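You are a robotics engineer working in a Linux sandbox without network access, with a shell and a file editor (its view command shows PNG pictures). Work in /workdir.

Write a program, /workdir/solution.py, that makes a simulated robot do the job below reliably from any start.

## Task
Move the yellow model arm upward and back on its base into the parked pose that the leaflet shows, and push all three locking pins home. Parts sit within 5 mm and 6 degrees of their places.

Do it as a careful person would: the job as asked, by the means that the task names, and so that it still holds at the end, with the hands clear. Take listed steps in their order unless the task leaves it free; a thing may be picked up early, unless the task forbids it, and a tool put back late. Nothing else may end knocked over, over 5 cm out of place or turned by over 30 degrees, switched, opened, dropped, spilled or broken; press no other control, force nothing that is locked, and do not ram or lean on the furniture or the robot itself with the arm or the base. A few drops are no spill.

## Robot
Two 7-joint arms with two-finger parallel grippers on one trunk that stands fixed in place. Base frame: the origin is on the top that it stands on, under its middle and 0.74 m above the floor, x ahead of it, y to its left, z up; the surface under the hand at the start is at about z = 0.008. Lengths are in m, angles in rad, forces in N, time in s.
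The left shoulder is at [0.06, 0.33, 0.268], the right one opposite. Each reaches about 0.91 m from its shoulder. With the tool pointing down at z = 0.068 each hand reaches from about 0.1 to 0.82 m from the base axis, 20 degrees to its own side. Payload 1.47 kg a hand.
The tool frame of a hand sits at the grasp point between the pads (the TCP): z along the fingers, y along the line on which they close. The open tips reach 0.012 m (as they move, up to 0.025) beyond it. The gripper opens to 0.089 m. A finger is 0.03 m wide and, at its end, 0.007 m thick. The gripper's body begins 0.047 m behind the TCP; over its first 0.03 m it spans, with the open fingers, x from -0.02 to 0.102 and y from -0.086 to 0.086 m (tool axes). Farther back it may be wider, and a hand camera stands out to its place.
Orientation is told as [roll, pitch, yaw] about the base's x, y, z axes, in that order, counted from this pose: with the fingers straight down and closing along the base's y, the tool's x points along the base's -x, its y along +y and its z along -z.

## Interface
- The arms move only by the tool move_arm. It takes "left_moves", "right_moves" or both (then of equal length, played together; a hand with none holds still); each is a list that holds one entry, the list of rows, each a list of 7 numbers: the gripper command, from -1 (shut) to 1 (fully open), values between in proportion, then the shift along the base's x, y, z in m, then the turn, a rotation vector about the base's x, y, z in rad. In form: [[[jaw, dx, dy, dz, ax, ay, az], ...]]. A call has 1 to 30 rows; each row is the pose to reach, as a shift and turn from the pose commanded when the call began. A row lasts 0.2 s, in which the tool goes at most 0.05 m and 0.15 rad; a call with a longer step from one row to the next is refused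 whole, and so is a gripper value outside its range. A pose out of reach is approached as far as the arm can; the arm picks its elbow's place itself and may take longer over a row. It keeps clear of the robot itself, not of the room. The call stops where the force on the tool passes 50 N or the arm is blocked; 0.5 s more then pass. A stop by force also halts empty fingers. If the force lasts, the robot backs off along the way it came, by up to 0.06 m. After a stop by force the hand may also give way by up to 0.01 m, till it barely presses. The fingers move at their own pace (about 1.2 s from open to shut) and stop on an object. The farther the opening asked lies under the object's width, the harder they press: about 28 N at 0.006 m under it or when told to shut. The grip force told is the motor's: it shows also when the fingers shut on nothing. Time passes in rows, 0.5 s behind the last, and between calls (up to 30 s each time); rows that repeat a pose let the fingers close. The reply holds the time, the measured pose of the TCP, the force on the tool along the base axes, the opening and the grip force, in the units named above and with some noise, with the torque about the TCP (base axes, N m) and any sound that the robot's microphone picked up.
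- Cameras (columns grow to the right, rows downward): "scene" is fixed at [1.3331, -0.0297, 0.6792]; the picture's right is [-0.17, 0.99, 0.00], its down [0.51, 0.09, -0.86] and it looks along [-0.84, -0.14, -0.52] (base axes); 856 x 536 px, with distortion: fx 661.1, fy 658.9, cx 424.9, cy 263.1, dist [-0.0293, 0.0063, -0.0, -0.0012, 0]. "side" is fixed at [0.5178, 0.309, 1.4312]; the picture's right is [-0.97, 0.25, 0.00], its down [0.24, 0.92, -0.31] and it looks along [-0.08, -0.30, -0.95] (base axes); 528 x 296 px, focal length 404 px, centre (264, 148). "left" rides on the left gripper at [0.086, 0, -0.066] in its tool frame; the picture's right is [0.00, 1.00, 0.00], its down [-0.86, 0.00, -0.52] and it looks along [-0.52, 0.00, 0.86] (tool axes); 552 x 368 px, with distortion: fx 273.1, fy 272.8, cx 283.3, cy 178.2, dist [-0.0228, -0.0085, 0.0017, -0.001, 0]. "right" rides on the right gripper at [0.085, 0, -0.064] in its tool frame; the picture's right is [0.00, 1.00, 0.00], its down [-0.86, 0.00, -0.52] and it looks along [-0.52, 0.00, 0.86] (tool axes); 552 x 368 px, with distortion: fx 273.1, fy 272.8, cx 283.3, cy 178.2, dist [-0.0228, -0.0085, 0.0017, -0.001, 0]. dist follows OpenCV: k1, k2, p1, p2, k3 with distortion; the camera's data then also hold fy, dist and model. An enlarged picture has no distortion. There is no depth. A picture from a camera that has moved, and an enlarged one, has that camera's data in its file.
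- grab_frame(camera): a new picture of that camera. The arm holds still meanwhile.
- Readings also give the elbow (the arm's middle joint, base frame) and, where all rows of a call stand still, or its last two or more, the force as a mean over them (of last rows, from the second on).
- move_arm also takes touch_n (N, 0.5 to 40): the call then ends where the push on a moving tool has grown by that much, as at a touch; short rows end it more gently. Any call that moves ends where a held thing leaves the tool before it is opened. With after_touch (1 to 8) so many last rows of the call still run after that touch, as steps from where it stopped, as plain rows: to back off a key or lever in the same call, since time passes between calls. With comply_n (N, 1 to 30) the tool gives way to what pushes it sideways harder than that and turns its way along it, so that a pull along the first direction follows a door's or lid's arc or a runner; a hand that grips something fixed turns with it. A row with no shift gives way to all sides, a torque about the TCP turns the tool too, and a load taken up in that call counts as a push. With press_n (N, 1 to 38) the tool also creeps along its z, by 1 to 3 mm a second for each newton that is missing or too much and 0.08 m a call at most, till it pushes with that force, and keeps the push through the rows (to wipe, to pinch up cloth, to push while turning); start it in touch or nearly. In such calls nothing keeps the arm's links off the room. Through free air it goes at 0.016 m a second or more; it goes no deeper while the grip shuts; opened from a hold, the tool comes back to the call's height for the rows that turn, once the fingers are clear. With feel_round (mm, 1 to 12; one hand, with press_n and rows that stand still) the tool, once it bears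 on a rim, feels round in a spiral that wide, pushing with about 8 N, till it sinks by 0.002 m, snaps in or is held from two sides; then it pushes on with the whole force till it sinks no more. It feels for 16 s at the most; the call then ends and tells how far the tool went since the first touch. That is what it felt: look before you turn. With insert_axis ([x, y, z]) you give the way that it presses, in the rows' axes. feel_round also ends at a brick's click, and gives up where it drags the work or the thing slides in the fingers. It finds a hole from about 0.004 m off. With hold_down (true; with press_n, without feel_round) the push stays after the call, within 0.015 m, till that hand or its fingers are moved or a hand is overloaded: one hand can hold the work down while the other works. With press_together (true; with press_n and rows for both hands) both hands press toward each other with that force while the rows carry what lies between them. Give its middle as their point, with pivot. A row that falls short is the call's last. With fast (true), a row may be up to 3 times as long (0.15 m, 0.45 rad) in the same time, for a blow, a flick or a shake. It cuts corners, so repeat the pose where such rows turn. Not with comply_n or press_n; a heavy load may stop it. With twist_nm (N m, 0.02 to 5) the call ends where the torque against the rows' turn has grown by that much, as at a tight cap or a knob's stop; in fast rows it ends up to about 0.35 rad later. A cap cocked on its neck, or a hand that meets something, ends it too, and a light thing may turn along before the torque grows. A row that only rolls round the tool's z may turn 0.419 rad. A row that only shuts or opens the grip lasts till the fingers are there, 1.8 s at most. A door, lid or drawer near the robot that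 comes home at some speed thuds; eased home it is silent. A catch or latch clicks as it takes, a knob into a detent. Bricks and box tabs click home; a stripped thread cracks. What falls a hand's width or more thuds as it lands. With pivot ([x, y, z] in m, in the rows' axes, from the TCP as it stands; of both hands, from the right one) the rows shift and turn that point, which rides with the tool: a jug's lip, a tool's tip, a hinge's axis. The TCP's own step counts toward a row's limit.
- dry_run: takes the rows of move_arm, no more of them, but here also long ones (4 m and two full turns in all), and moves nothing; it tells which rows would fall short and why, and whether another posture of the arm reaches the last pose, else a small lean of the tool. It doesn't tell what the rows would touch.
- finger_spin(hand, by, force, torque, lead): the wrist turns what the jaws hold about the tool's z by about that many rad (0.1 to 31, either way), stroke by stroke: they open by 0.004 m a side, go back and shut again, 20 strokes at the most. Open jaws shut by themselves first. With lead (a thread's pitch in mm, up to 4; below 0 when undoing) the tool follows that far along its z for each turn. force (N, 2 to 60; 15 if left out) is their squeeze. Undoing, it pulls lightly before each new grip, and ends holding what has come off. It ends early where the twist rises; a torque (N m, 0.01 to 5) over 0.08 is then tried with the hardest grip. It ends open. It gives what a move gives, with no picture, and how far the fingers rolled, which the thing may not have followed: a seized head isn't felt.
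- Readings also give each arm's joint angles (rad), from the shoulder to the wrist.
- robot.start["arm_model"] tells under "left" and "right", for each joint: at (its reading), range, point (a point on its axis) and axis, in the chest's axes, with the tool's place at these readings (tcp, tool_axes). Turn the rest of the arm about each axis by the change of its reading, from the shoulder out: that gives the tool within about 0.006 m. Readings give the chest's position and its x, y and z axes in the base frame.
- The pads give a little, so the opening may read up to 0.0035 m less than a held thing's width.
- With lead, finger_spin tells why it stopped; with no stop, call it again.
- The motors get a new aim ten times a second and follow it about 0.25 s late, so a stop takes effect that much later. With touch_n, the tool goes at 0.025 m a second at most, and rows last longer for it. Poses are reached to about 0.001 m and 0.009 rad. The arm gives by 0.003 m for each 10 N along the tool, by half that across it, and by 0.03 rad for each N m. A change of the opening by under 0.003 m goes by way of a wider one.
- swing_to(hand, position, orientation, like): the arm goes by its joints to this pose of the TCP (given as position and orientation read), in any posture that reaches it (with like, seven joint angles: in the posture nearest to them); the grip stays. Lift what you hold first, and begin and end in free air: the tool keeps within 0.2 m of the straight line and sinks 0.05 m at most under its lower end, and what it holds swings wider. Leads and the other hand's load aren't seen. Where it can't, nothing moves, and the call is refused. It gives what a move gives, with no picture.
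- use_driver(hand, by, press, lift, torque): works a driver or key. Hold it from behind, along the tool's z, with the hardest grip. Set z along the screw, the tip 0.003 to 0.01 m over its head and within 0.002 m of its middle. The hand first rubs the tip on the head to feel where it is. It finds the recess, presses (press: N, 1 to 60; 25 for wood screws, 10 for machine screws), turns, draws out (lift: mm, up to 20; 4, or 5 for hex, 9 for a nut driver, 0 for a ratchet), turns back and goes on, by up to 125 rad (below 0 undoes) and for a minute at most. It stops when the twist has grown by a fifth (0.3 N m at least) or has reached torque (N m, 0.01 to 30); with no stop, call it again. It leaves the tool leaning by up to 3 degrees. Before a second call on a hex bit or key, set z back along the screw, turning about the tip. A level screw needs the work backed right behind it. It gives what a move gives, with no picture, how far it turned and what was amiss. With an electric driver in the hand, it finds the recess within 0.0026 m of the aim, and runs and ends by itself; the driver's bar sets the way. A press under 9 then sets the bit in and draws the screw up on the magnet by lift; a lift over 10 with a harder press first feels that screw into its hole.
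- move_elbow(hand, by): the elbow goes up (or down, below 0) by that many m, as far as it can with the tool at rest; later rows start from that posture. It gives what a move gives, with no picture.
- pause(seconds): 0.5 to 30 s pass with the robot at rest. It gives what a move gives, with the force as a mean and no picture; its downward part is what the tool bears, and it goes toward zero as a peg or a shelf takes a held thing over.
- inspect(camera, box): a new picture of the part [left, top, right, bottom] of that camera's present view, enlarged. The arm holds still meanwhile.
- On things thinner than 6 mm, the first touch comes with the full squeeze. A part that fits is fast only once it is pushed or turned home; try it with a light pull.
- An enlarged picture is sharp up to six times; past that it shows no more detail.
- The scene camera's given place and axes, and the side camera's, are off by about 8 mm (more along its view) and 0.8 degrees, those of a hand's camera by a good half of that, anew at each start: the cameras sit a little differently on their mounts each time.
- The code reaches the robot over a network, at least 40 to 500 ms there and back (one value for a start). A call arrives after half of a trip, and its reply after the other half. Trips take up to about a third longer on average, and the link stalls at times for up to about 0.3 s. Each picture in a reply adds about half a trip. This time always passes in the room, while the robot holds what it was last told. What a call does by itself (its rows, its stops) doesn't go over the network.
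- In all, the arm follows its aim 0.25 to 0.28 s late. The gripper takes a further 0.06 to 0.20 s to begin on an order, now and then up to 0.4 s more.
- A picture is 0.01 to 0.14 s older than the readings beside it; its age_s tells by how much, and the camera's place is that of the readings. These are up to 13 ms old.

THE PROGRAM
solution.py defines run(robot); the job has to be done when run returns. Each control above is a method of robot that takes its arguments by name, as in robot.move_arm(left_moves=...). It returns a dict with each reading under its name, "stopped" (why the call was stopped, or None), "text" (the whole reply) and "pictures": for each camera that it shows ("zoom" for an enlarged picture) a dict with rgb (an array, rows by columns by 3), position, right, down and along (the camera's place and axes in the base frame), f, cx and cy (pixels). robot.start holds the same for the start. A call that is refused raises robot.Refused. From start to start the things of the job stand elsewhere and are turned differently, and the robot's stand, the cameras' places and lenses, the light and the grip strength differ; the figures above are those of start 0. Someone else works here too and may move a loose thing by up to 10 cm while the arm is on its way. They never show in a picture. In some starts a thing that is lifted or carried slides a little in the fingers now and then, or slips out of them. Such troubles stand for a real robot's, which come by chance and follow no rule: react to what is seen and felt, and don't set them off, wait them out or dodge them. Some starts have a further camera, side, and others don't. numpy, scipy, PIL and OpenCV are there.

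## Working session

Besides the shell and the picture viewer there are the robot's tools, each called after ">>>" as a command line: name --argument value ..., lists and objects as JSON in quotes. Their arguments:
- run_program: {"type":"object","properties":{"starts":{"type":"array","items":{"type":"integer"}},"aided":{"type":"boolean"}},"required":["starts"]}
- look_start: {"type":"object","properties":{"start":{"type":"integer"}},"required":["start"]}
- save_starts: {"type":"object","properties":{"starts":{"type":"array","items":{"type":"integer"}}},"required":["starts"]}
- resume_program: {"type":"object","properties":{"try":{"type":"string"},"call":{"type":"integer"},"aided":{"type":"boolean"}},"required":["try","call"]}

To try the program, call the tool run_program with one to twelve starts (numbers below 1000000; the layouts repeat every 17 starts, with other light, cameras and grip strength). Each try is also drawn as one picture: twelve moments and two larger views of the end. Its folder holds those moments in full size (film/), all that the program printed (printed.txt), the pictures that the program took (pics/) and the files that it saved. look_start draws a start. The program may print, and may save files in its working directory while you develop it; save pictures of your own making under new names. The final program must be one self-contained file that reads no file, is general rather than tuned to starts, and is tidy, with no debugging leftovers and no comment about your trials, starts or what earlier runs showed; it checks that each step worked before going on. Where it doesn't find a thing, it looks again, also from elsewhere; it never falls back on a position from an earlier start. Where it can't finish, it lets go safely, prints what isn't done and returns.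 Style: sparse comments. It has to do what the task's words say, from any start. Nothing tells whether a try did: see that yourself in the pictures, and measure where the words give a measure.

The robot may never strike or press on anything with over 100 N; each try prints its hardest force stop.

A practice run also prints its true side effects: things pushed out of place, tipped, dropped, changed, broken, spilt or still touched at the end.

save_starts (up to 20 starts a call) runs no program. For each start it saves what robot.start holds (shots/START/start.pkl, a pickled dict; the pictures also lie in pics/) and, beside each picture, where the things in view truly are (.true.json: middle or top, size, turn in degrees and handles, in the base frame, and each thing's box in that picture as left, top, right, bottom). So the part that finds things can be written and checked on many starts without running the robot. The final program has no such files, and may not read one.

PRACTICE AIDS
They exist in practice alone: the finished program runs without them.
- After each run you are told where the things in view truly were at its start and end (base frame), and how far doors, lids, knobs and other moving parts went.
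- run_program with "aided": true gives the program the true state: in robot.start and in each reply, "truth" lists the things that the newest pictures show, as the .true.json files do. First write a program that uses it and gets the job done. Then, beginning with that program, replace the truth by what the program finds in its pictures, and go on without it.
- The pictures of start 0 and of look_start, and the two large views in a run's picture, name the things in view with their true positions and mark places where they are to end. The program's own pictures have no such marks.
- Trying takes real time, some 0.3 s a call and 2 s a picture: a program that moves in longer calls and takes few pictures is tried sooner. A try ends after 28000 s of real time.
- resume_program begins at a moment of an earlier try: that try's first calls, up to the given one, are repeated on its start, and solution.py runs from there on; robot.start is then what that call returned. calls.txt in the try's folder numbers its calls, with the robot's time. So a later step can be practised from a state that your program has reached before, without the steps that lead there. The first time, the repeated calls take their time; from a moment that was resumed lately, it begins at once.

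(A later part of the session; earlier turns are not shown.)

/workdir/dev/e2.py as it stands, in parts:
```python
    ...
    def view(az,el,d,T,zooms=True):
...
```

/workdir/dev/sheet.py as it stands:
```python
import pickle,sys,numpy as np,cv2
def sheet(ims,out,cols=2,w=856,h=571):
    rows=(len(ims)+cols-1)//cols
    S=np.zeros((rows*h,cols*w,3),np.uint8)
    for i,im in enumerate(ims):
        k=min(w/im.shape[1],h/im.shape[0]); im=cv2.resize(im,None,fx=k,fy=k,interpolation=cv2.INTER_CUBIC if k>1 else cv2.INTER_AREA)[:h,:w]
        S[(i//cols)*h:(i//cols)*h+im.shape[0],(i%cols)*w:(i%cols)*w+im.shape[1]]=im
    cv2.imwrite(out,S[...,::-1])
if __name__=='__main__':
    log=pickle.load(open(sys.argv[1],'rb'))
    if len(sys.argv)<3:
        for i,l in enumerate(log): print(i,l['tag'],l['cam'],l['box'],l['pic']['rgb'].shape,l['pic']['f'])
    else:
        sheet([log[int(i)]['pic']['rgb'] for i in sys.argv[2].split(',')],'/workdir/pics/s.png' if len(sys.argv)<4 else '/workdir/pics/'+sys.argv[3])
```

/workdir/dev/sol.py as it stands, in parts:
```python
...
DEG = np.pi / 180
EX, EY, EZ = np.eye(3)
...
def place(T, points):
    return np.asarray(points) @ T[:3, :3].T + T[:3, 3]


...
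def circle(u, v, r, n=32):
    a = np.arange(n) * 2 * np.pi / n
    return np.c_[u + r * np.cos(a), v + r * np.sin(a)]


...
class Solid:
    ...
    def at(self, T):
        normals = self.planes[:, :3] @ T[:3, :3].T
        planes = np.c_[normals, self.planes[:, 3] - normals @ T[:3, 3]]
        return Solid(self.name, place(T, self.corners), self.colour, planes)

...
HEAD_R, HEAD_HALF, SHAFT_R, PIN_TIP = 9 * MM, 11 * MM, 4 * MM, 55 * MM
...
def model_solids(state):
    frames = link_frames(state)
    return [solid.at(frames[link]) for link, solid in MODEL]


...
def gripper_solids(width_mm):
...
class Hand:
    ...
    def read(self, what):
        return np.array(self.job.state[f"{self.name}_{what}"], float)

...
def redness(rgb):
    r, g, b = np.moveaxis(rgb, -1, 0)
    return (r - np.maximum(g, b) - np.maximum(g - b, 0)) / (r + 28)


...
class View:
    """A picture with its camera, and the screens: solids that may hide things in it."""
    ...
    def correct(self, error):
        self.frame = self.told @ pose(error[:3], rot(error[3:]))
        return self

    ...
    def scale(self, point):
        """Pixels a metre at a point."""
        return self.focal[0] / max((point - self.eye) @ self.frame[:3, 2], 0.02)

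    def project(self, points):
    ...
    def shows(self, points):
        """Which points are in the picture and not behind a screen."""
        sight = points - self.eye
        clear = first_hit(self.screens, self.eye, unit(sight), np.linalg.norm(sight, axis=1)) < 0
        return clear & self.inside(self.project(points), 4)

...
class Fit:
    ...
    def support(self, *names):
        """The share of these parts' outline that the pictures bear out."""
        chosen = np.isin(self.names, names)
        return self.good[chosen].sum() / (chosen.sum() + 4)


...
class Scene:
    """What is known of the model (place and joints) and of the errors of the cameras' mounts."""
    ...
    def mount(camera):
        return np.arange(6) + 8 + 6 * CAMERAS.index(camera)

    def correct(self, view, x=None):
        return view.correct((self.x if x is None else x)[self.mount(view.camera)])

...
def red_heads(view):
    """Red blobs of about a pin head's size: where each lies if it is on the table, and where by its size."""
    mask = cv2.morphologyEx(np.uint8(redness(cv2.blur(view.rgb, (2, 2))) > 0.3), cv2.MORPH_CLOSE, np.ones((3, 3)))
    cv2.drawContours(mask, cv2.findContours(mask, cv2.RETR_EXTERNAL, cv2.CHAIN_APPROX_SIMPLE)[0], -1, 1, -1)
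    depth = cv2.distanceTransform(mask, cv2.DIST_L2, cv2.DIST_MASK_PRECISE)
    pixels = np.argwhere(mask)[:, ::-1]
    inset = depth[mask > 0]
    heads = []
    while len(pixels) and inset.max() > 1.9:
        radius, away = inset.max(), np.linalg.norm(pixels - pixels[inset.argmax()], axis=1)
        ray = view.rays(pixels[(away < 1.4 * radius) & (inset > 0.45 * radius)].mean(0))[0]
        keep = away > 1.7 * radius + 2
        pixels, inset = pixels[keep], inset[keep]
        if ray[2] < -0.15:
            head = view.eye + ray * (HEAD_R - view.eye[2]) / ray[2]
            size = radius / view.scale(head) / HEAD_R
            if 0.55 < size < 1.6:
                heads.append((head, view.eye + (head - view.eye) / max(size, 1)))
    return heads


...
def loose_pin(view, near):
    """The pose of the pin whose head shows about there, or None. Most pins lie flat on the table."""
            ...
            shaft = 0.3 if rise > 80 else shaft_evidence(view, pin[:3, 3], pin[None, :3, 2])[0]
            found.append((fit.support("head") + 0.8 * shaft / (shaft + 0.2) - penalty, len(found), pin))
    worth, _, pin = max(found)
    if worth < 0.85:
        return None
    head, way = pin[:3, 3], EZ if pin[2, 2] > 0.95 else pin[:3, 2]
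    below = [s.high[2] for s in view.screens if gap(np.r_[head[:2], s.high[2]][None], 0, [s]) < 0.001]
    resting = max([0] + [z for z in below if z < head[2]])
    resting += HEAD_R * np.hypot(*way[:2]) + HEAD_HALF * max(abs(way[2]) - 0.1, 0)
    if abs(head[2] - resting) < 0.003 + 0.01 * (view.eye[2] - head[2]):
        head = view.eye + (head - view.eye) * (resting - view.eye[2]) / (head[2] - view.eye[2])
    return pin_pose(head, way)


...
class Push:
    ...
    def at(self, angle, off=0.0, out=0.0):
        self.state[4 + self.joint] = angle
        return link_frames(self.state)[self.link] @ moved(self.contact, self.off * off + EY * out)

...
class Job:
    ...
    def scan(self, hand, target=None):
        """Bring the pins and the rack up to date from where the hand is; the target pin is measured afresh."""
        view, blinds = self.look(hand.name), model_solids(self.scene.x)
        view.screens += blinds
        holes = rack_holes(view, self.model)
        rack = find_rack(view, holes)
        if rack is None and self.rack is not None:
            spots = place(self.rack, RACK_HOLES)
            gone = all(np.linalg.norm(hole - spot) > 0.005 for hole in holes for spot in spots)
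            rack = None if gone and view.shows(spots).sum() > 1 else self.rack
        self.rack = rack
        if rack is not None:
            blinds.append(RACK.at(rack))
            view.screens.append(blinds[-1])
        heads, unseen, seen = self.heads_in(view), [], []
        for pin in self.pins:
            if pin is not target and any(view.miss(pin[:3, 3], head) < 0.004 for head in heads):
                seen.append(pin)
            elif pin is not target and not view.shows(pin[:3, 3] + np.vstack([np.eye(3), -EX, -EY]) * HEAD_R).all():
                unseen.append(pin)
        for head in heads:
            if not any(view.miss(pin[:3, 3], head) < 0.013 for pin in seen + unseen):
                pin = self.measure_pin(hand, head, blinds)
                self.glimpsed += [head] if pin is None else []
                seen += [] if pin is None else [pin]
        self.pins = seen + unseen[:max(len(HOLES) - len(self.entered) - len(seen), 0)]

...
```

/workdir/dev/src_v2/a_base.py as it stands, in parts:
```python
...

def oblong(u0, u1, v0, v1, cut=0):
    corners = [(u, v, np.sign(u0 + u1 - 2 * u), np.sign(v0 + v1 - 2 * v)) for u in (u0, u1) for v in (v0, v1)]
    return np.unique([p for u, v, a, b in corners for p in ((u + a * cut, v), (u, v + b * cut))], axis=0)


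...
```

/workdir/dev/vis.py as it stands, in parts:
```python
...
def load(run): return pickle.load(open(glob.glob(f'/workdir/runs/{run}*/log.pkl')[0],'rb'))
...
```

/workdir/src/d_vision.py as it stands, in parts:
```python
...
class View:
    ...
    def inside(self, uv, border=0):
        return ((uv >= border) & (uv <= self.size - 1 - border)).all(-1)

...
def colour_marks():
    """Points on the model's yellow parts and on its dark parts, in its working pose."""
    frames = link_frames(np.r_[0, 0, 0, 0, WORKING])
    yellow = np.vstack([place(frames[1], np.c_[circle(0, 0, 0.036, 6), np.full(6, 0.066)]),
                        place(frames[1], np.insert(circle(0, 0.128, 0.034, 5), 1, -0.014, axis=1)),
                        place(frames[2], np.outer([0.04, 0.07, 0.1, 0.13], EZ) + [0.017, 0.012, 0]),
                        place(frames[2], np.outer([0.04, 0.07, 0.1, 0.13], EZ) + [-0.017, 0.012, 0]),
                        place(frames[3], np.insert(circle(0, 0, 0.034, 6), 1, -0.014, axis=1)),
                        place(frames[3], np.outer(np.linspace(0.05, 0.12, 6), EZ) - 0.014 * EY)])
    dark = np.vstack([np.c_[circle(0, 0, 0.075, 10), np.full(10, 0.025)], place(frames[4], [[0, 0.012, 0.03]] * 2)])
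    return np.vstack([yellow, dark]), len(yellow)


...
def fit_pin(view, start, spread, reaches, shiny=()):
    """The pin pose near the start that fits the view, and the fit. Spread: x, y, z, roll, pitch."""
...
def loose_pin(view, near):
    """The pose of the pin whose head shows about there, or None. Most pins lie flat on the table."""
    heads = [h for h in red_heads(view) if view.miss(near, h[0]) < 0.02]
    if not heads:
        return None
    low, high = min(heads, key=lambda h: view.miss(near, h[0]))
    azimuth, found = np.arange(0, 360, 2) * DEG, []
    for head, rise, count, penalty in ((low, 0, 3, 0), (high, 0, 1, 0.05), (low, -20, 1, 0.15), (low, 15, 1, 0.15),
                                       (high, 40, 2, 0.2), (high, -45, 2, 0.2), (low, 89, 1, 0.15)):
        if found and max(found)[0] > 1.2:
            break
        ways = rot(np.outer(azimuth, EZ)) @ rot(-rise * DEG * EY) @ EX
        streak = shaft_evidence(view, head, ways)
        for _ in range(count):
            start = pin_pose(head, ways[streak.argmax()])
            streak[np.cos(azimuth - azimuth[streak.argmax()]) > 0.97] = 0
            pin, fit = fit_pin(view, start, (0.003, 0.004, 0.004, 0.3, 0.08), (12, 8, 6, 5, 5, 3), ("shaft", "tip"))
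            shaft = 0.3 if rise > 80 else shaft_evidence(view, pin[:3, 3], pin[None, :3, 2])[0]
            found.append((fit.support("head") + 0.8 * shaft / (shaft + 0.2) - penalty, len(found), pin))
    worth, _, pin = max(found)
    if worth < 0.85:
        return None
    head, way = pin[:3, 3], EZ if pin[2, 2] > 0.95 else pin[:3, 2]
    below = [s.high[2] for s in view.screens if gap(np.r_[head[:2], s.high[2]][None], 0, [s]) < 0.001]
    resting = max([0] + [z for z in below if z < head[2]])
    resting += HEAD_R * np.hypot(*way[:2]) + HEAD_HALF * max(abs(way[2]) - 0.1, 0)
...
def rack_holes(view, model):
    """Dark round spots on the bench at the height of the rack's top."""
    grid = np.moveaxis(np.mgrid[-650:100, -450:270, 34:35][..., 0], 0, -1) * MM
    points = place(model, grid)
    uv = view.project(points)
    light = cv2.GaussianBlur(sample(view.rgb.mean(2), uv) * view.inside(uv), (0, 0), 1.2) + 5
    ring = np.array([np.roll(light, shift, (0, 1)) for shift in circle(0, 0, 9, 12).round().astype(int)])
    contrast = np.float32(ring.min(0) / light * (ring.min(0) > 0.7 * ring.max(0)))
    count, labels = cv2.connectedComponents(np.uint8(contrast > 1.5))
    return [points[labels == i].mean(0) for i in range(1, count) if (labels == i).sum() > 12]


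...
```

```bash
cd /workdir; cut -c1-170 runs/033_start2009/trace.txt | tail -n +171 | grep -v "scan left" | head -60; cd dev; python3 - <<'E'
import pickle,cv2,numpy as np
from sheet import sheet
log=pickle.load(open('/workdir/runs/033_start2009/log.pkl','rb'))
want=[16,17,20,29,30,82,89,126,144,186,217,310,311,332,378,400]
ims=[]
for l in log:
    if l['n'] in want:
        im=l['pic']['rgb'].copy(); cv2.putText(im,str(l['n']),(5,25),0,.9,(255,255,0),2); ims.append(im)
sheet(ims,'/tmp/s.png',4,414,276)
E
```

```text
   grasp left [-123.2  109.2    9.9] h0 r90 tilt -45 way [ 0.7 -0.  -0.7] roll 30 open 0.024 cost 2.84 [ 0.8  0.1  0.6  2.4 -0.9  1.2  2.5]
[414 1305s cpu0.9] pick left  False w 0.0242
[414 1305s cpu29.8] shift_pin 2  
[422 1317s cpu0.6] measure_pin left  [-123.4  109.     9.9] h0 r90 err [ 1.1 -0.5 -1.1] tilt 0.0/180 yaw 72.0
   grasp left [-123.4  109.     9.9] h0 r90 tilt -45 way [ 0.7 -0.  -0.7] roll 180 open 0.024 cost 10.34 [ 0.6  0.6 -0.2  1.6  0.4  1.7 -2.8]
[427 1352s cpu0.2] pick left  False w 0.0242
[427 1352s cpu27.5] shift_pin 2  
[433 1358s cpu0.7] measure_pin left  [-123.1  109.2    9.9] h0 r90 err [ 1.4 -0.6 -1.1] tilt 0.0/180 yaw 72.0
   grasp left [-123.1  109.2    9.9] h0 r90 tilt -45 way [ 0.7 -0.  -0.7] roll 210 open 0.024 cost 11.84 [ 0.5  0.3 -0.1  2.   0.6  1.4 -2.6]
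[438 1393s cpu0.2] pick left  False w 0.0242
[438 1393s cpu28.2] shift_pin 2  
[444 1399s cpu0.6] measure_pin left  [-123.3  109.1    9.9] h0 r90 err [ 1.3 -0.5 -1.1] tilt 0.0/180 yaw 72.0
   grasp left [-123.3  109.1    9.9] h0 r90 tilt -45 way [ 0.7 -0.  -0.7] roll 240 open 0.024 cost 13.34 [ 0.1  0.   0.1  2.5  0.9  1.1 -2.5]
[448 1431s cpu0.2] pick left  False w 0.0242
[448 1431s cpu26.7] shift_pin 2  
[453 1436s cpu0.6] measure_pin left  [-123.3  108.9    9.9] h0 r90 err [ 1.1 -0.6 -1.1] tilt 0.0/180 yaw 72.0
   grasp left [-123.3  108.9    9.9] h0 r90 tilt -45 way [-0.7 -0.  -0.7] roll 30 open 0.024 cost 2.84 [ 0.9  0.1  0.6  2.4 -0.9  1.2 -0.6]
[459 1472s cpu0.6] measure_pin left  [-122.8  112.5    9.9] h0 r90 err [ 4.   1.5 -1.1] tilt 0.0/180 yaw 72.0
[465 1483s cpu1.1] pick left  True w 0.008
   joints off 0.01 step 0.19
[470 1497s cpu0.0] lay_down left  
[470 1497s cpu28.1] shift_pin 2  
[475 1501s cpu0.2] measure_pin left  [-178.1  142.3    9. ] h91 r0 err [ 0.7 -0.6  0.2] tilt 89.5/90 yaw 0.3
   grasp left [-178.1  142.3    9. ] h91 r0 tilt 10 way [-1.   0.   0.2] roll 0 open 0.026 cost 0.66 [ 1.  -0.3 -0.1  2.7 -0.3  0.8 -1.2]
[481 1510s cpu0.2] measure_pin left  [-178.3  142.4    9. ] h90 r-1 err [ 0.7 -0.4 -0.3] tilt 89.1/90 yaw 0.1
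[487 1521s cpu0.4] pick left  True w 0.0175
   joints off 0.08 step 0.11
   held: sup [0.81, 0.68, 0.57] shift [1.1 0.  1.4] pitch 2.0 err [-1.6 -0.9 -1.1] tilt 87.8/88 yaw 5.7
[494 1542s cpu0.2] insert 2  depth 36.3 psi 240
   guarded 6 STOP short 11.3 F [ 0.8  1.3 -0.1]
[498 1552s cpu0.0] push_home 2  
[514 1573s cpu4.2] measure_joints  [  -0.1   18.5 -148.3   35.4] [-0.0, 18.3, -148.3, 34.6] [ 325.7 -113.8    0. ]
   seated 0.044
   seated 0.044
   seated 0.044
[514 1573s cpu4.4] check_model  
The model arm is parked and its three pins are home.
```

View /tmp/s.png

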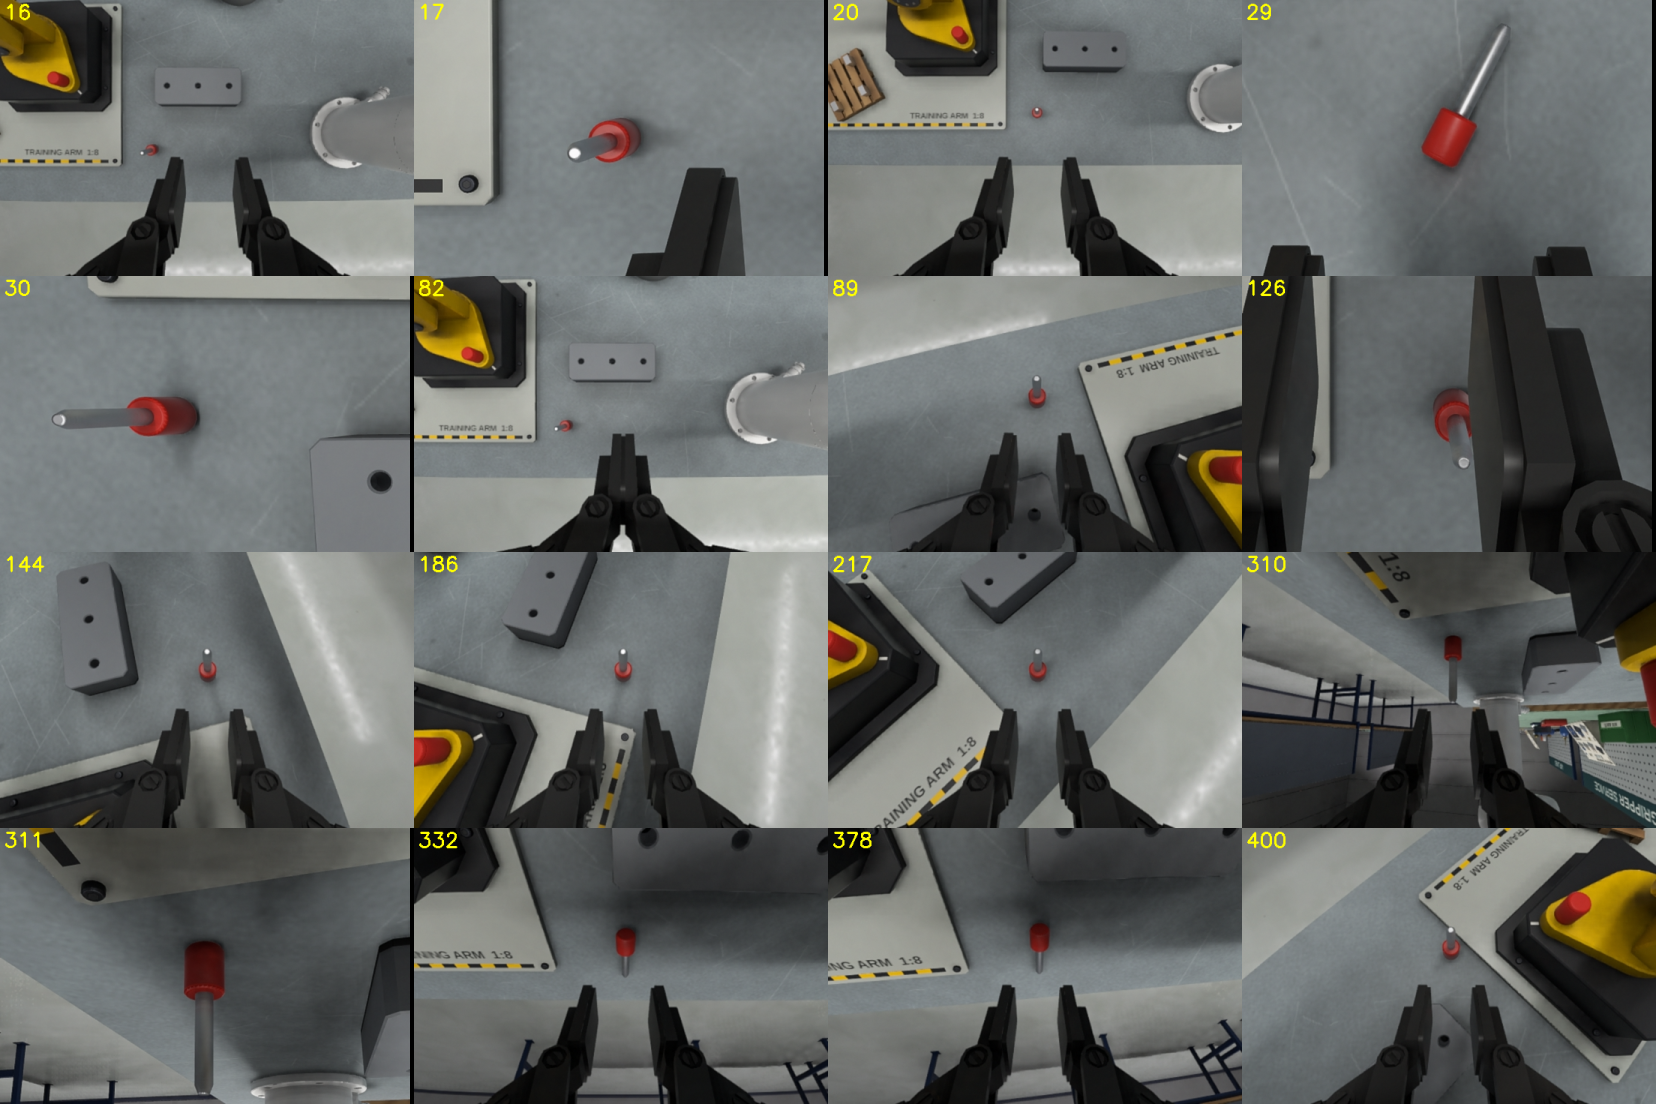

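```bash
cd /workdir; cp dev/sol.py dev/sol_old.py; python3 - <<'E'
def sub(f,a,b):
    s=open(f).read(); assert s.count(a)==1,(f,a,s.count(a)); open(f,'w').write(s.replace(a,b))
sub('src/d_vision.py','''    cv2.drawContours(mask, cv2.findContours(mask, cv2.RETR_EXTERNAL, cv2.CHAIN_APPROX_SIMPLE)[0], -1, 1, -1)
''','''    for outline in cv2.findContours(mask, cv2.RETR_EXTERNAL, cv2.CHAIN_APPROX_SIMPLE)[0]:
        # The shaft of a standing pin hides a slot of its head.
        hull = cv2.convexHull(outline)
        compact = cv2.contourArea(hull) > 0.65 * np.pi * cv2.minEnclosingCircle(hull)[1] ** 2
        cv2.drawContours(mask, [hull if compact else outline], -1, 1, -1)
''')
sub('src/d_vision.py','HEAD_HALF * max(abs(way[2]) - 0.1, 0)','HEAD_HALF * np.interp(abs(way[2]), (0.1, 1), (0, 1))')
sub('src/f_job.py','''            rack = None if gone and view.shows(spots).sum() > 1 else self.rack
''','''            shown = sum(view.shows(spot + np.c_[circle(0, 0, 0.013, 8), np.zeros(8)]).all() for spot in spots)
            rack = None if gone and shown > 1 else self.rack
''')
E
dev/mk.sh; cd dev; ls ../runs/*/log.pkl | wc -l; ls ../runs/*/log.pkl | tail -40 | tr '\n' ' '; cat > t23.py <<'E'
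import pickle,sys,numpy as np,importlib
import sol,sol_old
np.set_printoptions(precision=1,suppress=True,linewidth=200)
def run(M,l):
    v=M.View(l['pic'],l['cam']); x=l['x']; v.correct(x[M.Scene.mount(l['cam'])])
    T,q,w,_=l['hands'][l['cam']]
    v.screens=[s.at(T) for s in M.gripper_solids(round(w*1000)) if s.name!='camera']+M.model_solids(x)
    return v
def err(P,truth):
    if P is None: return None
    c=sol.place(P,.022*sol.EZ); T=[t for t in truth or [] if t['name']=='locking pin']
    if not T: return (99,99)
    t=min(T,key=lambda t:np.linalg.norm(t['centre']-c))
    tl=t['tilt']; return (round(float(np.linalg.norm(c-t['centre'])*1000),1), round(float(np.arccos(abs(P[2,2]))/sol.DEG-min(tl,180-tl))))
if __name__=='__main__':
  for f in sys.argv[1:]:
    log=pickle.load(open(f,'rb')); n=same=0
    for l in log:
        if l['cam'] not in sol.HANDS or l['x'] is None: continue
        if l['tag']=='measure_pin':
            a,b=(err(M.loose_pin(run(M,l),l['points'][0]),l['truth']) for M in (sol_old,sol)); n+=1
            if (a is None)!=(b is None) or b is None or b[0]>4 or abs(b[1])>12: print(f[-25:-8],l['n'],'old',a,'new',b)
        if l['tag']=='scan':
            a,b=(M.red_heads(run(M,l)) for M in (sol_old,sol))
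            if len(a)!=len(b): print(f[-25:-8],l['n'],'heads',len(a),len(b))
    print(f,n)
E
OMP_NUM_THREADS=1 python3 t23.py ../runs/033_start2009/log.pkl
```

```text
42
../runs/005_start13/log.pkl ../runs/005_start15/log.pkl ../runs/005_start7/log.pkl ../runs/006_start5/log.pkl ../runs/007_start5/log.pkl ../runs/008_start5/log.pkl ../runs/009_start5/log.pkl ../runs/011_start0/log.pkl ../runs/012_start0/log.pkl ../runs/013_start0/log.pkl ../runs/014_start2/log.pkl ../runs/014_start5/log.pkl ../runs/015_start1/log.pkl ../runs/015_start3/log.pkl ../runs/015_start4/log.pkl ../runs/018_start10/log.pkl ../runs/018_start11/log.pkl ../runs/018_start6/log.pkl ../runs/018_start7/log.pkl ../runs/018_start8/log.pkl ../runs/018_start9/log.pkl ../runs/019_start12/log.pkl ../runs/019_start13/log.pkl ../runs/019_start14/log.pkl ../runs/019_start15/log.pkl ../runs/019_start16/log.pkl ../runs/019_start17/log.pkl ../runs/020_start19/log.pkl ../runs/020_start26/log.pkl ../runs/020_start28/log.pkl ../runs/020_start33/log.pkl ../runs/021_start20/log.pkl ../runs/021_start23/log.pkl ../runs/021_start30/log.pkl ../runs/024_start1013/log.pkl ../runs/024_start1019/log.pkl ../runs/026_start24/log.pkl ../runs/026_start27/log.pkl ../runs/026_start33/log.pkl ../runs/033_start2009/log.pkl uns/033_start2009 17 old None new (0.5, 0)
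uns/033_start2009 20 heads 1 2
uns/033_start2009 89 heads 2 3
uns/033_start2009 96 old None new (0.5, 0)
uns/033_start2009 99 heads 2 3
uns/033_start2009 111 heads 2 3
uns/033_start2009 118 old None new (0.5, 0)
uns/033_start2009 121 heads 1 2
uns/033_start2009 126 old None new (0.7, 0)
uns/033_start2009 129 heads 2 3
uns/033_start2009 144 heads 0 1
uns/033_start2009 151 old None new (0.5, 0)
uns/033_start2009 154 heads 2 3
uns/033_start2009 166 heads 0 1
uns/033_start2009 173 old None new (0.5, 0)
uns/033_start2009 176 heads 2 3
uns/033_start2009 186 heads 2 3
uns/033_start2009 193 old None new (0.6, 0)
uns/033_start2009 196 heads 2 3
uns/033_start2009 201 old None new (0.8, 0)
uns/033_start2009 204 heads 2 3
uns/033_start2009 217 heads 2 3
uns/033_start2009 223 old None new (0.4, 0)
uns/033_start2009 226 heads 2 3
uns/033_start2009 235 heads 1 2
uns/033_start2009 241 old None new (0.4, 0)
uns/033_start2009 244 heads 2 3
uns/033_start2009 254 heads 2 3
uns/033_start2009 261 old None new (0.6, 0)
uns/033_start2009 264 heads 2 3
uns/033_start2009 273 heads 0 1
uns/033_start2009 278 old None new (3.5, 0)
uns/033_start2009 281 heads 2 3
uns/033_start2009 290 heads 2 3
uns/033_start2009 296 old None new (3.3, 0)
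uns/033_start2009 299 heads 2 3
uns/033_start2009 400 heads 1 2
uns/033_start2009 427 heads 1 2
uns/033_start2009 438 heads 2 3
uns/033_start2009 448 heads 2 3
../runs/033_start2009/log.pkl 45
```

```bash
cd /workdir/dev; cut -c1-170 ../runs/033_start2009/trace.txt | grep "^\[41[34]"; ls ../runs/0{18,19,20,21,24,26}_*/log.pkl | OMP_NUM_THREADS=1 timeout 560 xargs -P2 -n3 python3 t23.py | grep -v "log.pkl" | head -70
```

```text
[414 1305s cpu0.3] scan left  pins 0 rack [-240.3   49.6]
[414 1305s cpu0.9] pick left  False w 0.0242
[414 1305s cpu29.8] shift_pin 2  
./runs/018_start7 75 old None new None
./runs/018_start7 76 old (11.9, -42) new (11.2, -42)
/runs/019_start15 84 old (6.1, 20) new (6.1, 20)
/runs/020_start33 176 old (5.7, -12) new (5.9, -12)
/runs/020_start33 450 heads 2 1
/runs/020_start33 512 heads 2 1
/runs/020_start33 636 heads 2 1
/runs/021_start20 281 old (6.3, -19) new (6.1, -19)
/runs/021_start23 144 old (5.8, -19) new (5.6, -19)
/runs/020_start19 87 heads 2 3
/runs/020_start28 188 old None new None
/runs/020_start28 256 old (31.6, -43) new (31.6, -43)
/runs/020_start28 266 old None new None
/runs/020_start28 281 old (24.1, -45) new (24.1, -45)
/runs/020_start28 291 old (77.2, -44) new None
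/runs/020_start28 298 old (5.5, -5) new (5.6, -4)
/runs/020_start28 313 old (24.5, -45) new (24.5, -45)
/runs/020_start28 323 old (87.0, -43) new (87.0, -43)
/runs/020_start28 330 old (11.3, -1) new (11.4, -1)
/runs/020_start28 346 old None new (83.9, -42)
/runs/020_start28 361 old (35.5, -44) new (35.5, -44)
/runs/020_start28 371 old (27.3, -44) new (27.3, -44)
/runs/020_start28 381 old (44.8, -43) new (44.8, -43)
/runs/020_start28 391 old None new None
/runs/020_start28 406 old (85.9, -43) new (85.9, -43)
/runs/020_start28 413 old (8.8, -2) new (8.8, -2)
/runs/020_start28 429 old None new None
/runs/026_start24 81 old (5.3, -18) new (5.1, -18)
/runs/026_start24 82 old None new None
```

```bash
cd /workdir/dev; python3 - <<'E'
import pickle,cv2,numpy as np
from sheet import sheet
want={'033_start2009':[413,414],'018_start7':[75,76],'019_start15':[84],'020_start33':[450,636],'021_start20':[281],'021_start23':[144],'020_start28':[188,256,281,298,323],'026_start24':[81,82]}
ims=[]
for r,ns in want.items():
  for l in pickle.load(open(f'/workdir/runs/{r}/log.pkl','rb')):
    if l['n'] in ns:
        im=l['pic']['rgb'].copy(); cv2.putText(im,r+' '+str(l['n']),(5,25),0,.9,(255,255,0),2); ims.append(im)
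sheet(ims,'/tmp/s.png',4,414,276)
E
```

```text
(no output)
```

View /tmp/s.png

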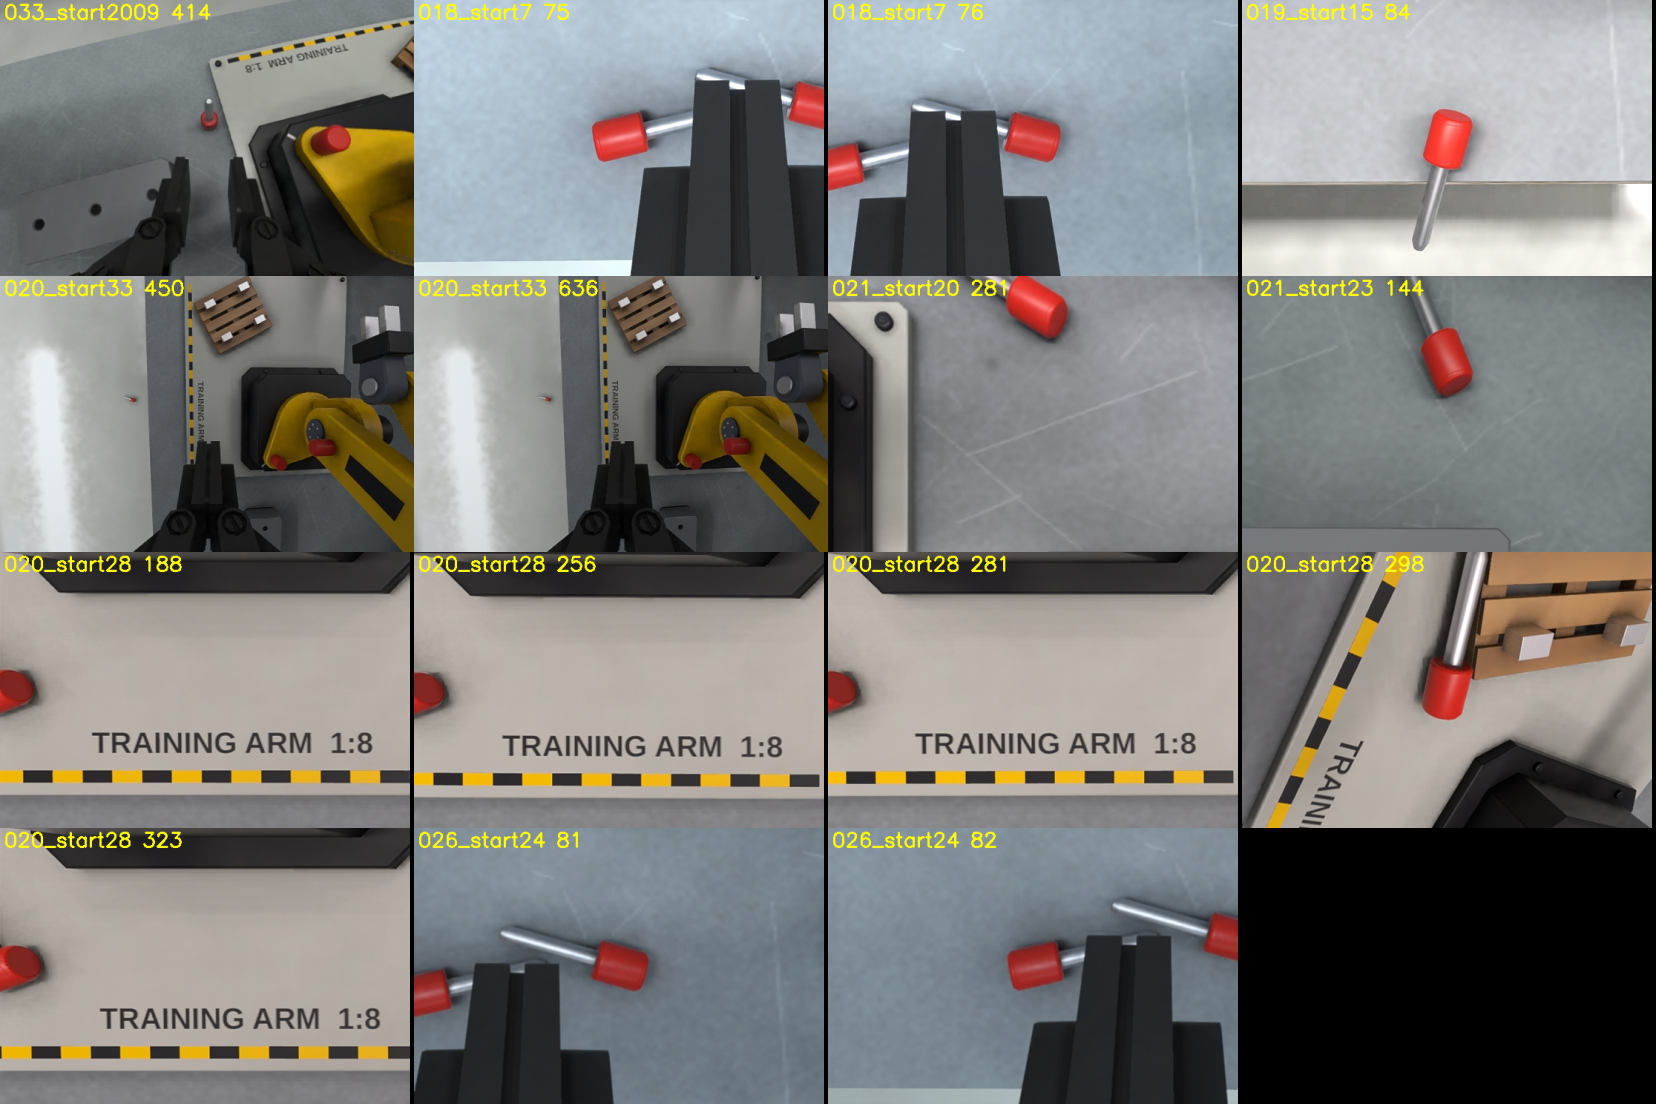

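```bash
cd /workdir/dev; cat > t24.py <<'E'
from t23 import *
import cv2
from sol import *
log=pickle.load(open('/workdir/runs/033_start2009/log.pkl','rb'))
for l in log:
  if l['tag']=='scan' and l['n'] in (20,89,144,273,400,414,427,438,448):
    v=run(sol,l); T=[t['centre'] for t in l['truth'] if t['name']=='locking pin' and abs(t['centre'][2]-.033)<.002][0]; h=np.array(T)-.022*EZ; uv=v.project(h)
    mask = cv2.morphologyEx(np.uint8(redness(cv2.blur(v.rgb, (2, 2))) > 0.3), cv2.MORPH_CLOSE, np.ones((3, 3)))
    for o in cv2.findContours(mask, cv2.RETR_EXTERNAL, cv2.CHAIN_APPROX_SIMPLE)[0]:
        hull=cv2.convexHull(o); c,r=cv2.minEnclosingCircle(hull)
        if np.linalg.norm(c-uv)<20: print(l['n'],'compact',round(cv2.contourArea(hull)/np.pi/r**2,2),'r',round(r,1),'exp',round(v.scale(h)*HEAD_R,1),[np.round((a-h)*1000) for a,b in red_heads(v) if np.linalg.norm(a-h)<.03])
    P=loose_pin(v,h); print('   ',err(P,l['truth']))
E
OMP_NUM_THREADS=1 python3 t24.py
```

```text
Traceback (most recent call last):
  File "/workdir/dev/t24.py", line 7, in <module>
    v=run(sol,l); T=[t['centre'] for t in l['truth'] if t['name']=='locking pin' and abs(t['centre'][2]-.033)<.002][0]; h=np.array(T)-.022*EZ; uv=v.project(h)
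TypeError: run() takes 1 positional argument but 2 were given
```

```bash
cd /workdir/dev; sed -i 's/^from sol import \*/from sol import *\nfrom t23 import run/' t24.py; OMP_NUM_THREADS=1 python3 t24.py
```

```text
20 compact 0.76 r 6.7 exp 6.8 [array([ 1.,  1., -2.])]
    (1.0, 0)
89 compact 0.88 r 11.9 exp 11.2 [array([ 1.,  0., -2.])]
    None
144 compact 0.86 r 12.1 exp 11.2 [array([-1.,  1., -2.])]
    None
273 compact 0.88 r 12.0 exp 11.2 [array([-1., -2., -2.])]
    None
400 compact 0.83 r 12.3 exp 11.2 [array([ 2., -0., -2.])]
    (0.5, 0)
414 compact 0.85 r 12.1 exp 11.2 [array([ 2.,  1., -2.])]
    None
427 compact 0.85 r 12.0 exp 11.2 [array([-0., -0., -2.])]
    None
438 compact 0.89 r 12.0 exp 11.2 [array([-1., -1., -2.])]
    None
448 compact 0.86 r 12.1 exp 11.2 [array([ 0., -1., -2.])]
    (1.2, 0)
```

```bash
cd /workdir/dev; cat > t24.py <<'E'
from t23 import *
import cv2
from sol import *
from t23 import run
log=pickle.load(open('/workdir/runs/033_start2009/log.pkl','rb'))
_f=sol.fit_pin
def f(*a):
    r=_f(*a); print('      rise',round(np.arcsin(a[1][2,2])/DEG),'->',round(np.arcsin(r[0][2,2])/DEG),[round(r[1].support(n),2) for n in('head','shaft','tip')],len(r[1].names)); return r
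sol.fit_pin=f
for l in log:
  if l['n'] in (89,414,17,126):
    v=run(sol,l); T=[t['centre'] for t in l['truth'] if t['name']=='locking pin' and abs(t['centre'][2]-.033)<.002][0]; h=np.array(T)-.022*EZ; uv=v.project(h)
    print(l['n'],[np.round(a*1000) for a,b in red_heads(v)],[np.round(a*1000) for a,b in sol_old.red_heads(v)])
    P=loose_pin(v,h); print('   ',err(P,l['truth']))
E
OMP_NUM_THREADS=1 python3 t24.py
```

```text
17 [array([325., 109.,   9.])] []
      rise 0 -> -1 [np.float64(0.23), np.float64(0.02), np.float64(0.13)] 104
      rise 0 -> 1 [np.float64(0.25), np.float64(0.0), np.float64(0.12)] 105
      rise 0 -> 0 [np.float64(0.19), np.float64(0.0), np.float64(0.0)] 78
      rise 0 -> -1 [np.float64(0.23), np.float64(0.0), np.float64(0.13)] 104
      rise -20 -> -20 [np.float64(0.17), np.float64(0.0), np.float64(0.0)] 78
      rise 15 -> 14 [np.float64(0.27), np.float64(0.06), np.float64(0.0)] 104
      rise 40 -> 39 [np.float64(0.43), np.float64(0.0), np.float64(0.0)] 92
      rise 40 -> 37 [np.float64(0.31), np.float64(0.03), np.float64(0.0)] 113
      rise -45 -> -52 [np.float64(0.49), np.float64(0.36), np.float64(0.36)] 60
      rise -45 -> -52 [np.float64(0.51), np.float64(0.33), np.float64(0.5)] 60
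      rise 89 -> 90 [np.float64(0.85), np.float64(0.75), np.float64(0.71)] 73
    (0.5, 0)
89 [array([ 358., -104.,    9.]), array([323., 110.,   9.]), array([350., -87.,   9.])] [array([ 358., -104.,    9.]), array([350., -87.,   9.])]
      rise 0 -> 0 [np.float64(0.39), np.float64(0.1), np.float64(0.0)] 41
      rise 0 -> 0 [np.float64(0.22), np.float64(0.0), np.float64(0.11)] 42
      rise 0 -> 0 [np.float64(0.22), np.float64(0.0), np.float64(0.0)] 42
      rise 0 -> 0 [np.float64(0.39), np.float64(0.1), np.float64(0.0)] 41
      rise -20 -> -20 [np.float64(0.22), np.float64(0.0), np.float64(0.0)] 36
      rise 15 -> 15 [np.float64(0.24), np.float64(0.04), np.float64(0.0)] 43
      rise 40 -> 40 [np.float64(0.45), np.float64(0.06), np.float64(0.0)] 36
      rise 40 -> 40 [np.float64(0.4), np.float64(0.05), np.float64(0.0)] 39
      rise -45 -> -46 [np.float64(0.19), np.float64(0.22), np.float64(0.17)] 24
      rise -45 -> -45 [np.float64(0.3), np.float64(0.0), np.float64(0.0)] 32
      rise 89 -> 79 [np.float64(0.38), np.float64(0.27), np.float64(0.22)] 24
    None
126 [array([325., 111.,   9.])] []
      rise 0 -> 0 [np.float64(0.28), np.float64(0.14), np.float64(0.0)] 54
      rise 0 -> 0 [np.float64(0.22), np.float64(0.18), np.float64(0.0)] 50
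      rise 0 -> 0 [np.float64(0.27), np.float64(0.2), np.float64(0.0)] 38
      rise 0 -> 0 [np.float64(0.28), np.float64(0.14), np.float64(0.0)] 54
      rise -20 -> -21 [np.float64(0.37), np.float64(0.19), np.float64(0.08)] 70
      rise 15 -> 16 [np.float64(0.26), np.float64(0.08), np.float64(0.0)] 58
      rise 40 -> 40 [np.float64(0.31), np.float64(0.06), np.float64(0.0)] 60
      rise 40 -> 40 [np.float64(0.25), np.float64(0.08), np.float64(0.0)] 53
      rise -45 -> -49 [np.float64(0.55), np.float64(0.0), np.float64(0.1)] 50
      rise -45 -> -45 [np.float64(0.54), np.float64(0.19), np.float64(0.0)] 52
      rise 89 -> 89 [np.float64(0.77), np.float64(0.66), np.float64(0.38)] 64
    (0.7, 0)
414 [array([317.,  52.,   9.])] [array([364., -74.,   9.])]
      rise 0 -> 1 [np.float64(0.43), np.float64(0.05), np.float64(0.11)] 41
      rise 0 -> 0 [np.float64(0.3), np.float64(0.09), np.float64(0.0)] 39
      rise 0 -> 0 [np.float64(0.19), np.float64(0.08), np.float64(0.11)] 43
      rise 0 -> 1 [np.float64(0.43), np.float64(0.05), np.float64(0.11)] 41
      rise -20 -> -20 [np.float64(0.27), np.float64(0.12), np.float64(0.0)] 22
      rise 15 -> 15 [np.float64(0.39), np.float64(0.14), np.float64(0.25)] 40
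      rise 40 -> 40 [np.float64(0.24), np.float64(0.08), np.float64(0.1)] 44
      rise 40 -> 38 [np.float64(0.35), np.float64(0.15), np.float64(0.11)] 37
      rise -45 -> -46 [np.float64(0.15), np.float64(0.3), np.float64(0.0)] 24
      rise -45 -> -44 [np.float64(0.33), np.float64(0.22), np.float64(0.0)] 22
      rise 89 -> 79 [np.float64(0.44), np.float64(0.2), np.float64(0.11)] 23
    None
```

```bash
cd /workdir; python3 - <<'E'
def sub(f,a,b):
    s=open(f).read(); assert s.count(a)==1,(f,a,s.count(a)); open(f,'w').write(s.replace(a,b))
sub('src/d_vision.py','''    azimuth, found = np.arange(0, 360, 2) * DEG, []
''','''    at_edge = not view.inside(view.project(low + ring(0.04))).all()
    azimuth, found = np.arange(0, 360, 2) * DEG, []
''')
sub('src/d_vision.py','''        if found and max(found)[0] > 1.2:
            break
''','''        if found and (at_edge or max(found)[0] > 1.2):
            break
        standing = rise > 80
        spread = (0.004, 0.004, 0.002, 0.02, 0.02) if standing else (0.003, 0.004, 0.004, 0.3, 0.08)
''')
sub('src/d_vision.py','fit_pin(view, start, (0.003, 0.004, 0.004, 0.3, 0.08), (12,','fit_pin(view, start, spread, (12,')
sub('src/d_vision.py','shaft = 0.3 if rise > 80 else','shaft = 0.3 if standing else')
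sub('src/d_vision.py','''    ring = np.array([np.roll(light, shift, (0, 1)) for shift in circle(0, 0, 9, 12).round().astype(int)])
    contrast = np.float32(ring.min(0) / light * (ring.min(0) > 0.7 * ring.max(0)))''','''    rim = np.array([np.roll(light, shift, (0, 1)) for shift in circle(0, 0, 9, 12).round().astype(int)])
    contrast = np.float32(rim.min(0) / light * (rim.min(0) > 0.7 * rim.max(0)))''')
sub('src/a_base.py','''def oblong(''','''def ring(r, n=8):
    return np.c_[circle(0, 0, r, n), np.zeros(n)]


def oblong(''')
sub('src/f_job.py','spot + np.c_[circle(0, 0, 0.013, 8), np.zeros(8)]','spot + ring(0.013)')
sub('src/d_vision.py','np.c_[circle(0, 0, 0.036, 6), np.full(6, 0.066)]','ring(0.036, 6) + 0.066 * EZ')
sub('src/d_vision.py','np.c_[circle(0, 0, 0.075, 10), np.full(10, 0.025)]','ring(0.075, 10) + 0.025 * EZ')
E
dev/mk.sh; cd dev; ls ../runs/0{18,19,20,21,24,26,33}_*/log.pkl | OMP_NUM_THREADS=1 timeout 560 xargs -P2 -n3 python3 t23.py | grep -v "log.pkl\|heads" | head -70
```

```text
./runs/018_start7 75 old None new None
./runs/018_start7 76 old (11.9, -42) new (11.2, -42)
/runs/019_start15 84 old (6.1, 20) new (6.1, 20)
/runs/020_start33 176 old (5.7, -12) new (5.9, -12)
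/runs/021_start20 281 old (6.3, -19) new None
/runs/020_start28 188 old None new None
/runs/020_start28 256 old (31.6, -43) new None
/runs/020_start28 266 old None new None
/runs/020_start28 281 old (24.1, -45) new None
/runs/020_start28 291 old (77.2, -44) new None
/runs/020_start28 298 old (5.5, -5) new (5.6, -4)
/runs/020_start28 313 old (24.5, -45) new None
/runs/020_start28 323 old (87.0, -43) new None
/runs/020_start28 330 old (11.3, -1) new (11.4, -1)
/runs/020_start28 346 old None new None
/runs/020_start28 361 old (35.5, -44) new None
/runs/020_start28 371 old (27.3, -44) new None
/runs/020_start28 381 old (44.8, -43) new None
/runs/020_start28 391 old None new None
/runs/020_start28 406 old (85.9, -43) new None
/runs/020_start28 413 old (8.8, -2) new (8.8, -2)
/runs/020_start28 429 old None new None
/runs/026_start24 81 old (5.3, -18) new (5.1, -18)
/runs/026_start24 82 old None new None
uns/033_start2009 17 old None new (0.5, 0)
uns/033_start2009 96 old None new (0.5, 0)
uns/033_start2009 118 old None new (0.5, 0)
uns/033_start2009 126 old None new (0.7, 0)
uns/033_start2009 137 old (2.0, 0) new (35.2, 89)
uns/033_start2009 151 old None new (0.5, 0)
uns/033_start2009 173 old None new (39.1, 37)
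uns/033_start2009 193 old None new (0.6, 0)
uns/033_start2009 201 old None new (0.8, 0)
uns/033_start2009 212 old (1.8, 0) new (35.0, 89)
uns/033_start2009 223 old None new (0.4, 0)
uns/033_start2009 241 old None new (0.4, 0)
uns/033_start2009 261 old None new (0.6, 0)
uns/033_start2009 278 old None new (0.5, 0)
uns/033_start2009 296 old None new None
```

```bash
cd /workdir/dev; sed -i 's/(89,414,17,126)/(137,173,296,96)/' t24.py; sed -i 's/round(r\[1\].support(n),2)/round(float(r[1].support(n)),2)/; s/,len(r\[1\].names))/,len(r[1].names),np.round((r[0]-a[1])[:3,3]*1000,1),round(float(shaft_evidence(a[0],r[0][:3,3],r[0][None,:3,2])[0]),2))/' t24.py; OMP_NUM_THREADS=1 python3 t24.py;  python3 - <<'E'
import pickle,cv2,numpy as np
from sheet import sheet
want={'033_start2009':[137,173,296,96]}
ims=[]
for r,ns in want.items():
  for l in pickle.load(open(f'/workdir/runs/{r}/log.pkl','rb')):
    if l['n'] in ns:
        im=l['pic']['rgb'].copy(); cv2.putText(im,r+' '+str(l['n']),(5,25),0,.9,(255,255,0),2); ims.append(im)
sheet(ims,'/tmp/s.png',4,414,276)
E
```

```text
96 [array([325., 109.,   9.])] []
      rise 0 -> 1 [0.25, 0.0, 0.12] 105 [ 0.7 -0.1  0.2] 0.02
      rise 0 -> 0 [0.19, 0.02, 0.0] 90 [ 0.7  2.6 -0.4] 0.01
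      rise 0 -> 1 [0.21, 0.04, 0.0] 106 [ 1.2 -0.5  0.2] 0.02
      rise 0 -> 0 [0.15, 0.0, 0.12] 106 [ 1.  -0.6 -0.3] 0.01
      rise -20 -> -21 [0.36, 0.03, 0.0] 89 [ 0.7 -0.6 -0.5] 0.02
      rise 15 -> 14 [0.21, 0.0, 0.12] 108 [ 0.7  0.  -0.4] 0.02
      rise 40 -> 39 [0.41, 0.05, 0.0] 88 [ 0.7 -0.6 -0.2] 0.02
      rise 40 -> 38 [0.36, 0.05, 0.0] 92 [-3.2 -2.7  0.5] 0.02
      rise -45 -> -52 [0.57, 0.07, 0.27] 60 [-0.6  0.  -1.2] 0.26
      rise -45 -> -51 [0.49, 0.4, 0.4] 60 [-0.7  0.1 -1. ] 0.24
      rise 89 -> 90 [0.85, 0.64, 0.76] 73 [-1.7  0.6 -0.2] 0.3
    (0.5, 0)
137 [array([321., 109.,   9.])] [array([321., 109.,   9.])]
      rise 0 -> -1 [0.67, 0.0, 0.0] 35 [3.4 1.7 0.8] 0.12
      rise 0 -> -1 [0.72, 0.0, 0.0] 35 [3.4 1.7 0.8] 0.12
      rise 0 -> -1 [0.69, 0.0, 0.0] 35 [3.4 1.7 0.8] 0.12
    (35.2, 89)
173 [array([325., 109.,   9.])] []
      rise 0 -> 1 [0.17, 0.0, 0.07] 104 [-0.8  2.5 -0.3] 0.02
      rise 0 -> 1 [0.25, 0.02, 0.0] 107 [ 0.7 -0.6  0.1] 0.02
      rise 0 -> 0 [0.17, 0.0, 0.0] 106 [ 1.  -1.1  0.1] 0.01
      rise 0 -> 0 [0.21, 0.02, 0.07] 104 [-0.3  2.6 -0.6] 0.02
      rise -20 -> -21 [0.38, 0.06, 0.0] 88 [ 0.8 -0.7 -0.1] 0.02
      rise 15 -> 15 [0.33, 0.0, 0.0] 104 [ 1.4 -1.  -0.3] 0.03
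      rise 40 -> 39 [0.41, 0.0, 0.0] 92 [ 0.9 -0.7 -0.1] 0.02
      rise 40 -> 39 [0.31, 0.07, 0.0] 93 [0.4 3.8 0.3] 0.01
      rise -45 -> -53 [0.62, 0.12, 0.36] 62 [-0.5 -0.  -1.2] 0.25
      rise -45 -> -52 [0.49, 0.5, 0.3] 61 [-0.4  0.  -1. ] 0.24
      rise 89 -> 90 [0.4, 0.22, 0.0] 72 [ 2.7 -1.7  0.3] 0.26
    (39.1, 37)
296 [array([324., 109.,   9.])] []
      rise 0 -> -1 [0.19, 0.02, 0.12] 105 [-0.6  2.7 -0.7] 0.02
      rise 0 -> 1 [0.23, 0.0, 0.06] 105 [ 0.7 -0.3  0.4] 0.03
      rise 0 -> 0 [0.17, 0.0, 0.0] 90 [ 1.1  2.3 -0.2] 0.02
      rise 0 -> 1 [0.19, 0.02, 0.07] 104 [-0.9  2.6 -0.4] 0.02
      rise -20 -> -21 [0.36, 0.03, 0.0] 89 [ 0.8 -0.7 -0.4] 0.02
      rise 15 -> 15 [0.27, 0.0, 0.0] 104 [ 1.3 -1.  -0.2] 0.02
      rise 40 -> 39 [0.4, 0.0, 0.0] 92 [ 0.7 -0.6 -0. ] 0.02
      rise 40 -> 37 [0.35, 0.05, 0.12] 94 [-0.3  3.7  0.6] 0.01
      rise -45 -> -52 [0.53, 0.07, 0.36] 60 [-0.7  0.  -1.1] 0.25
      rise -45 -> -52 [0.49, 0.36, 0.4] 59 [-0.6  0.1 -1. ] 0.22
      rise 89 -> 89 [0.46, 0.33, 0.06] 71 [ 2.7 -1.5  0.3] 0.25
    None
```

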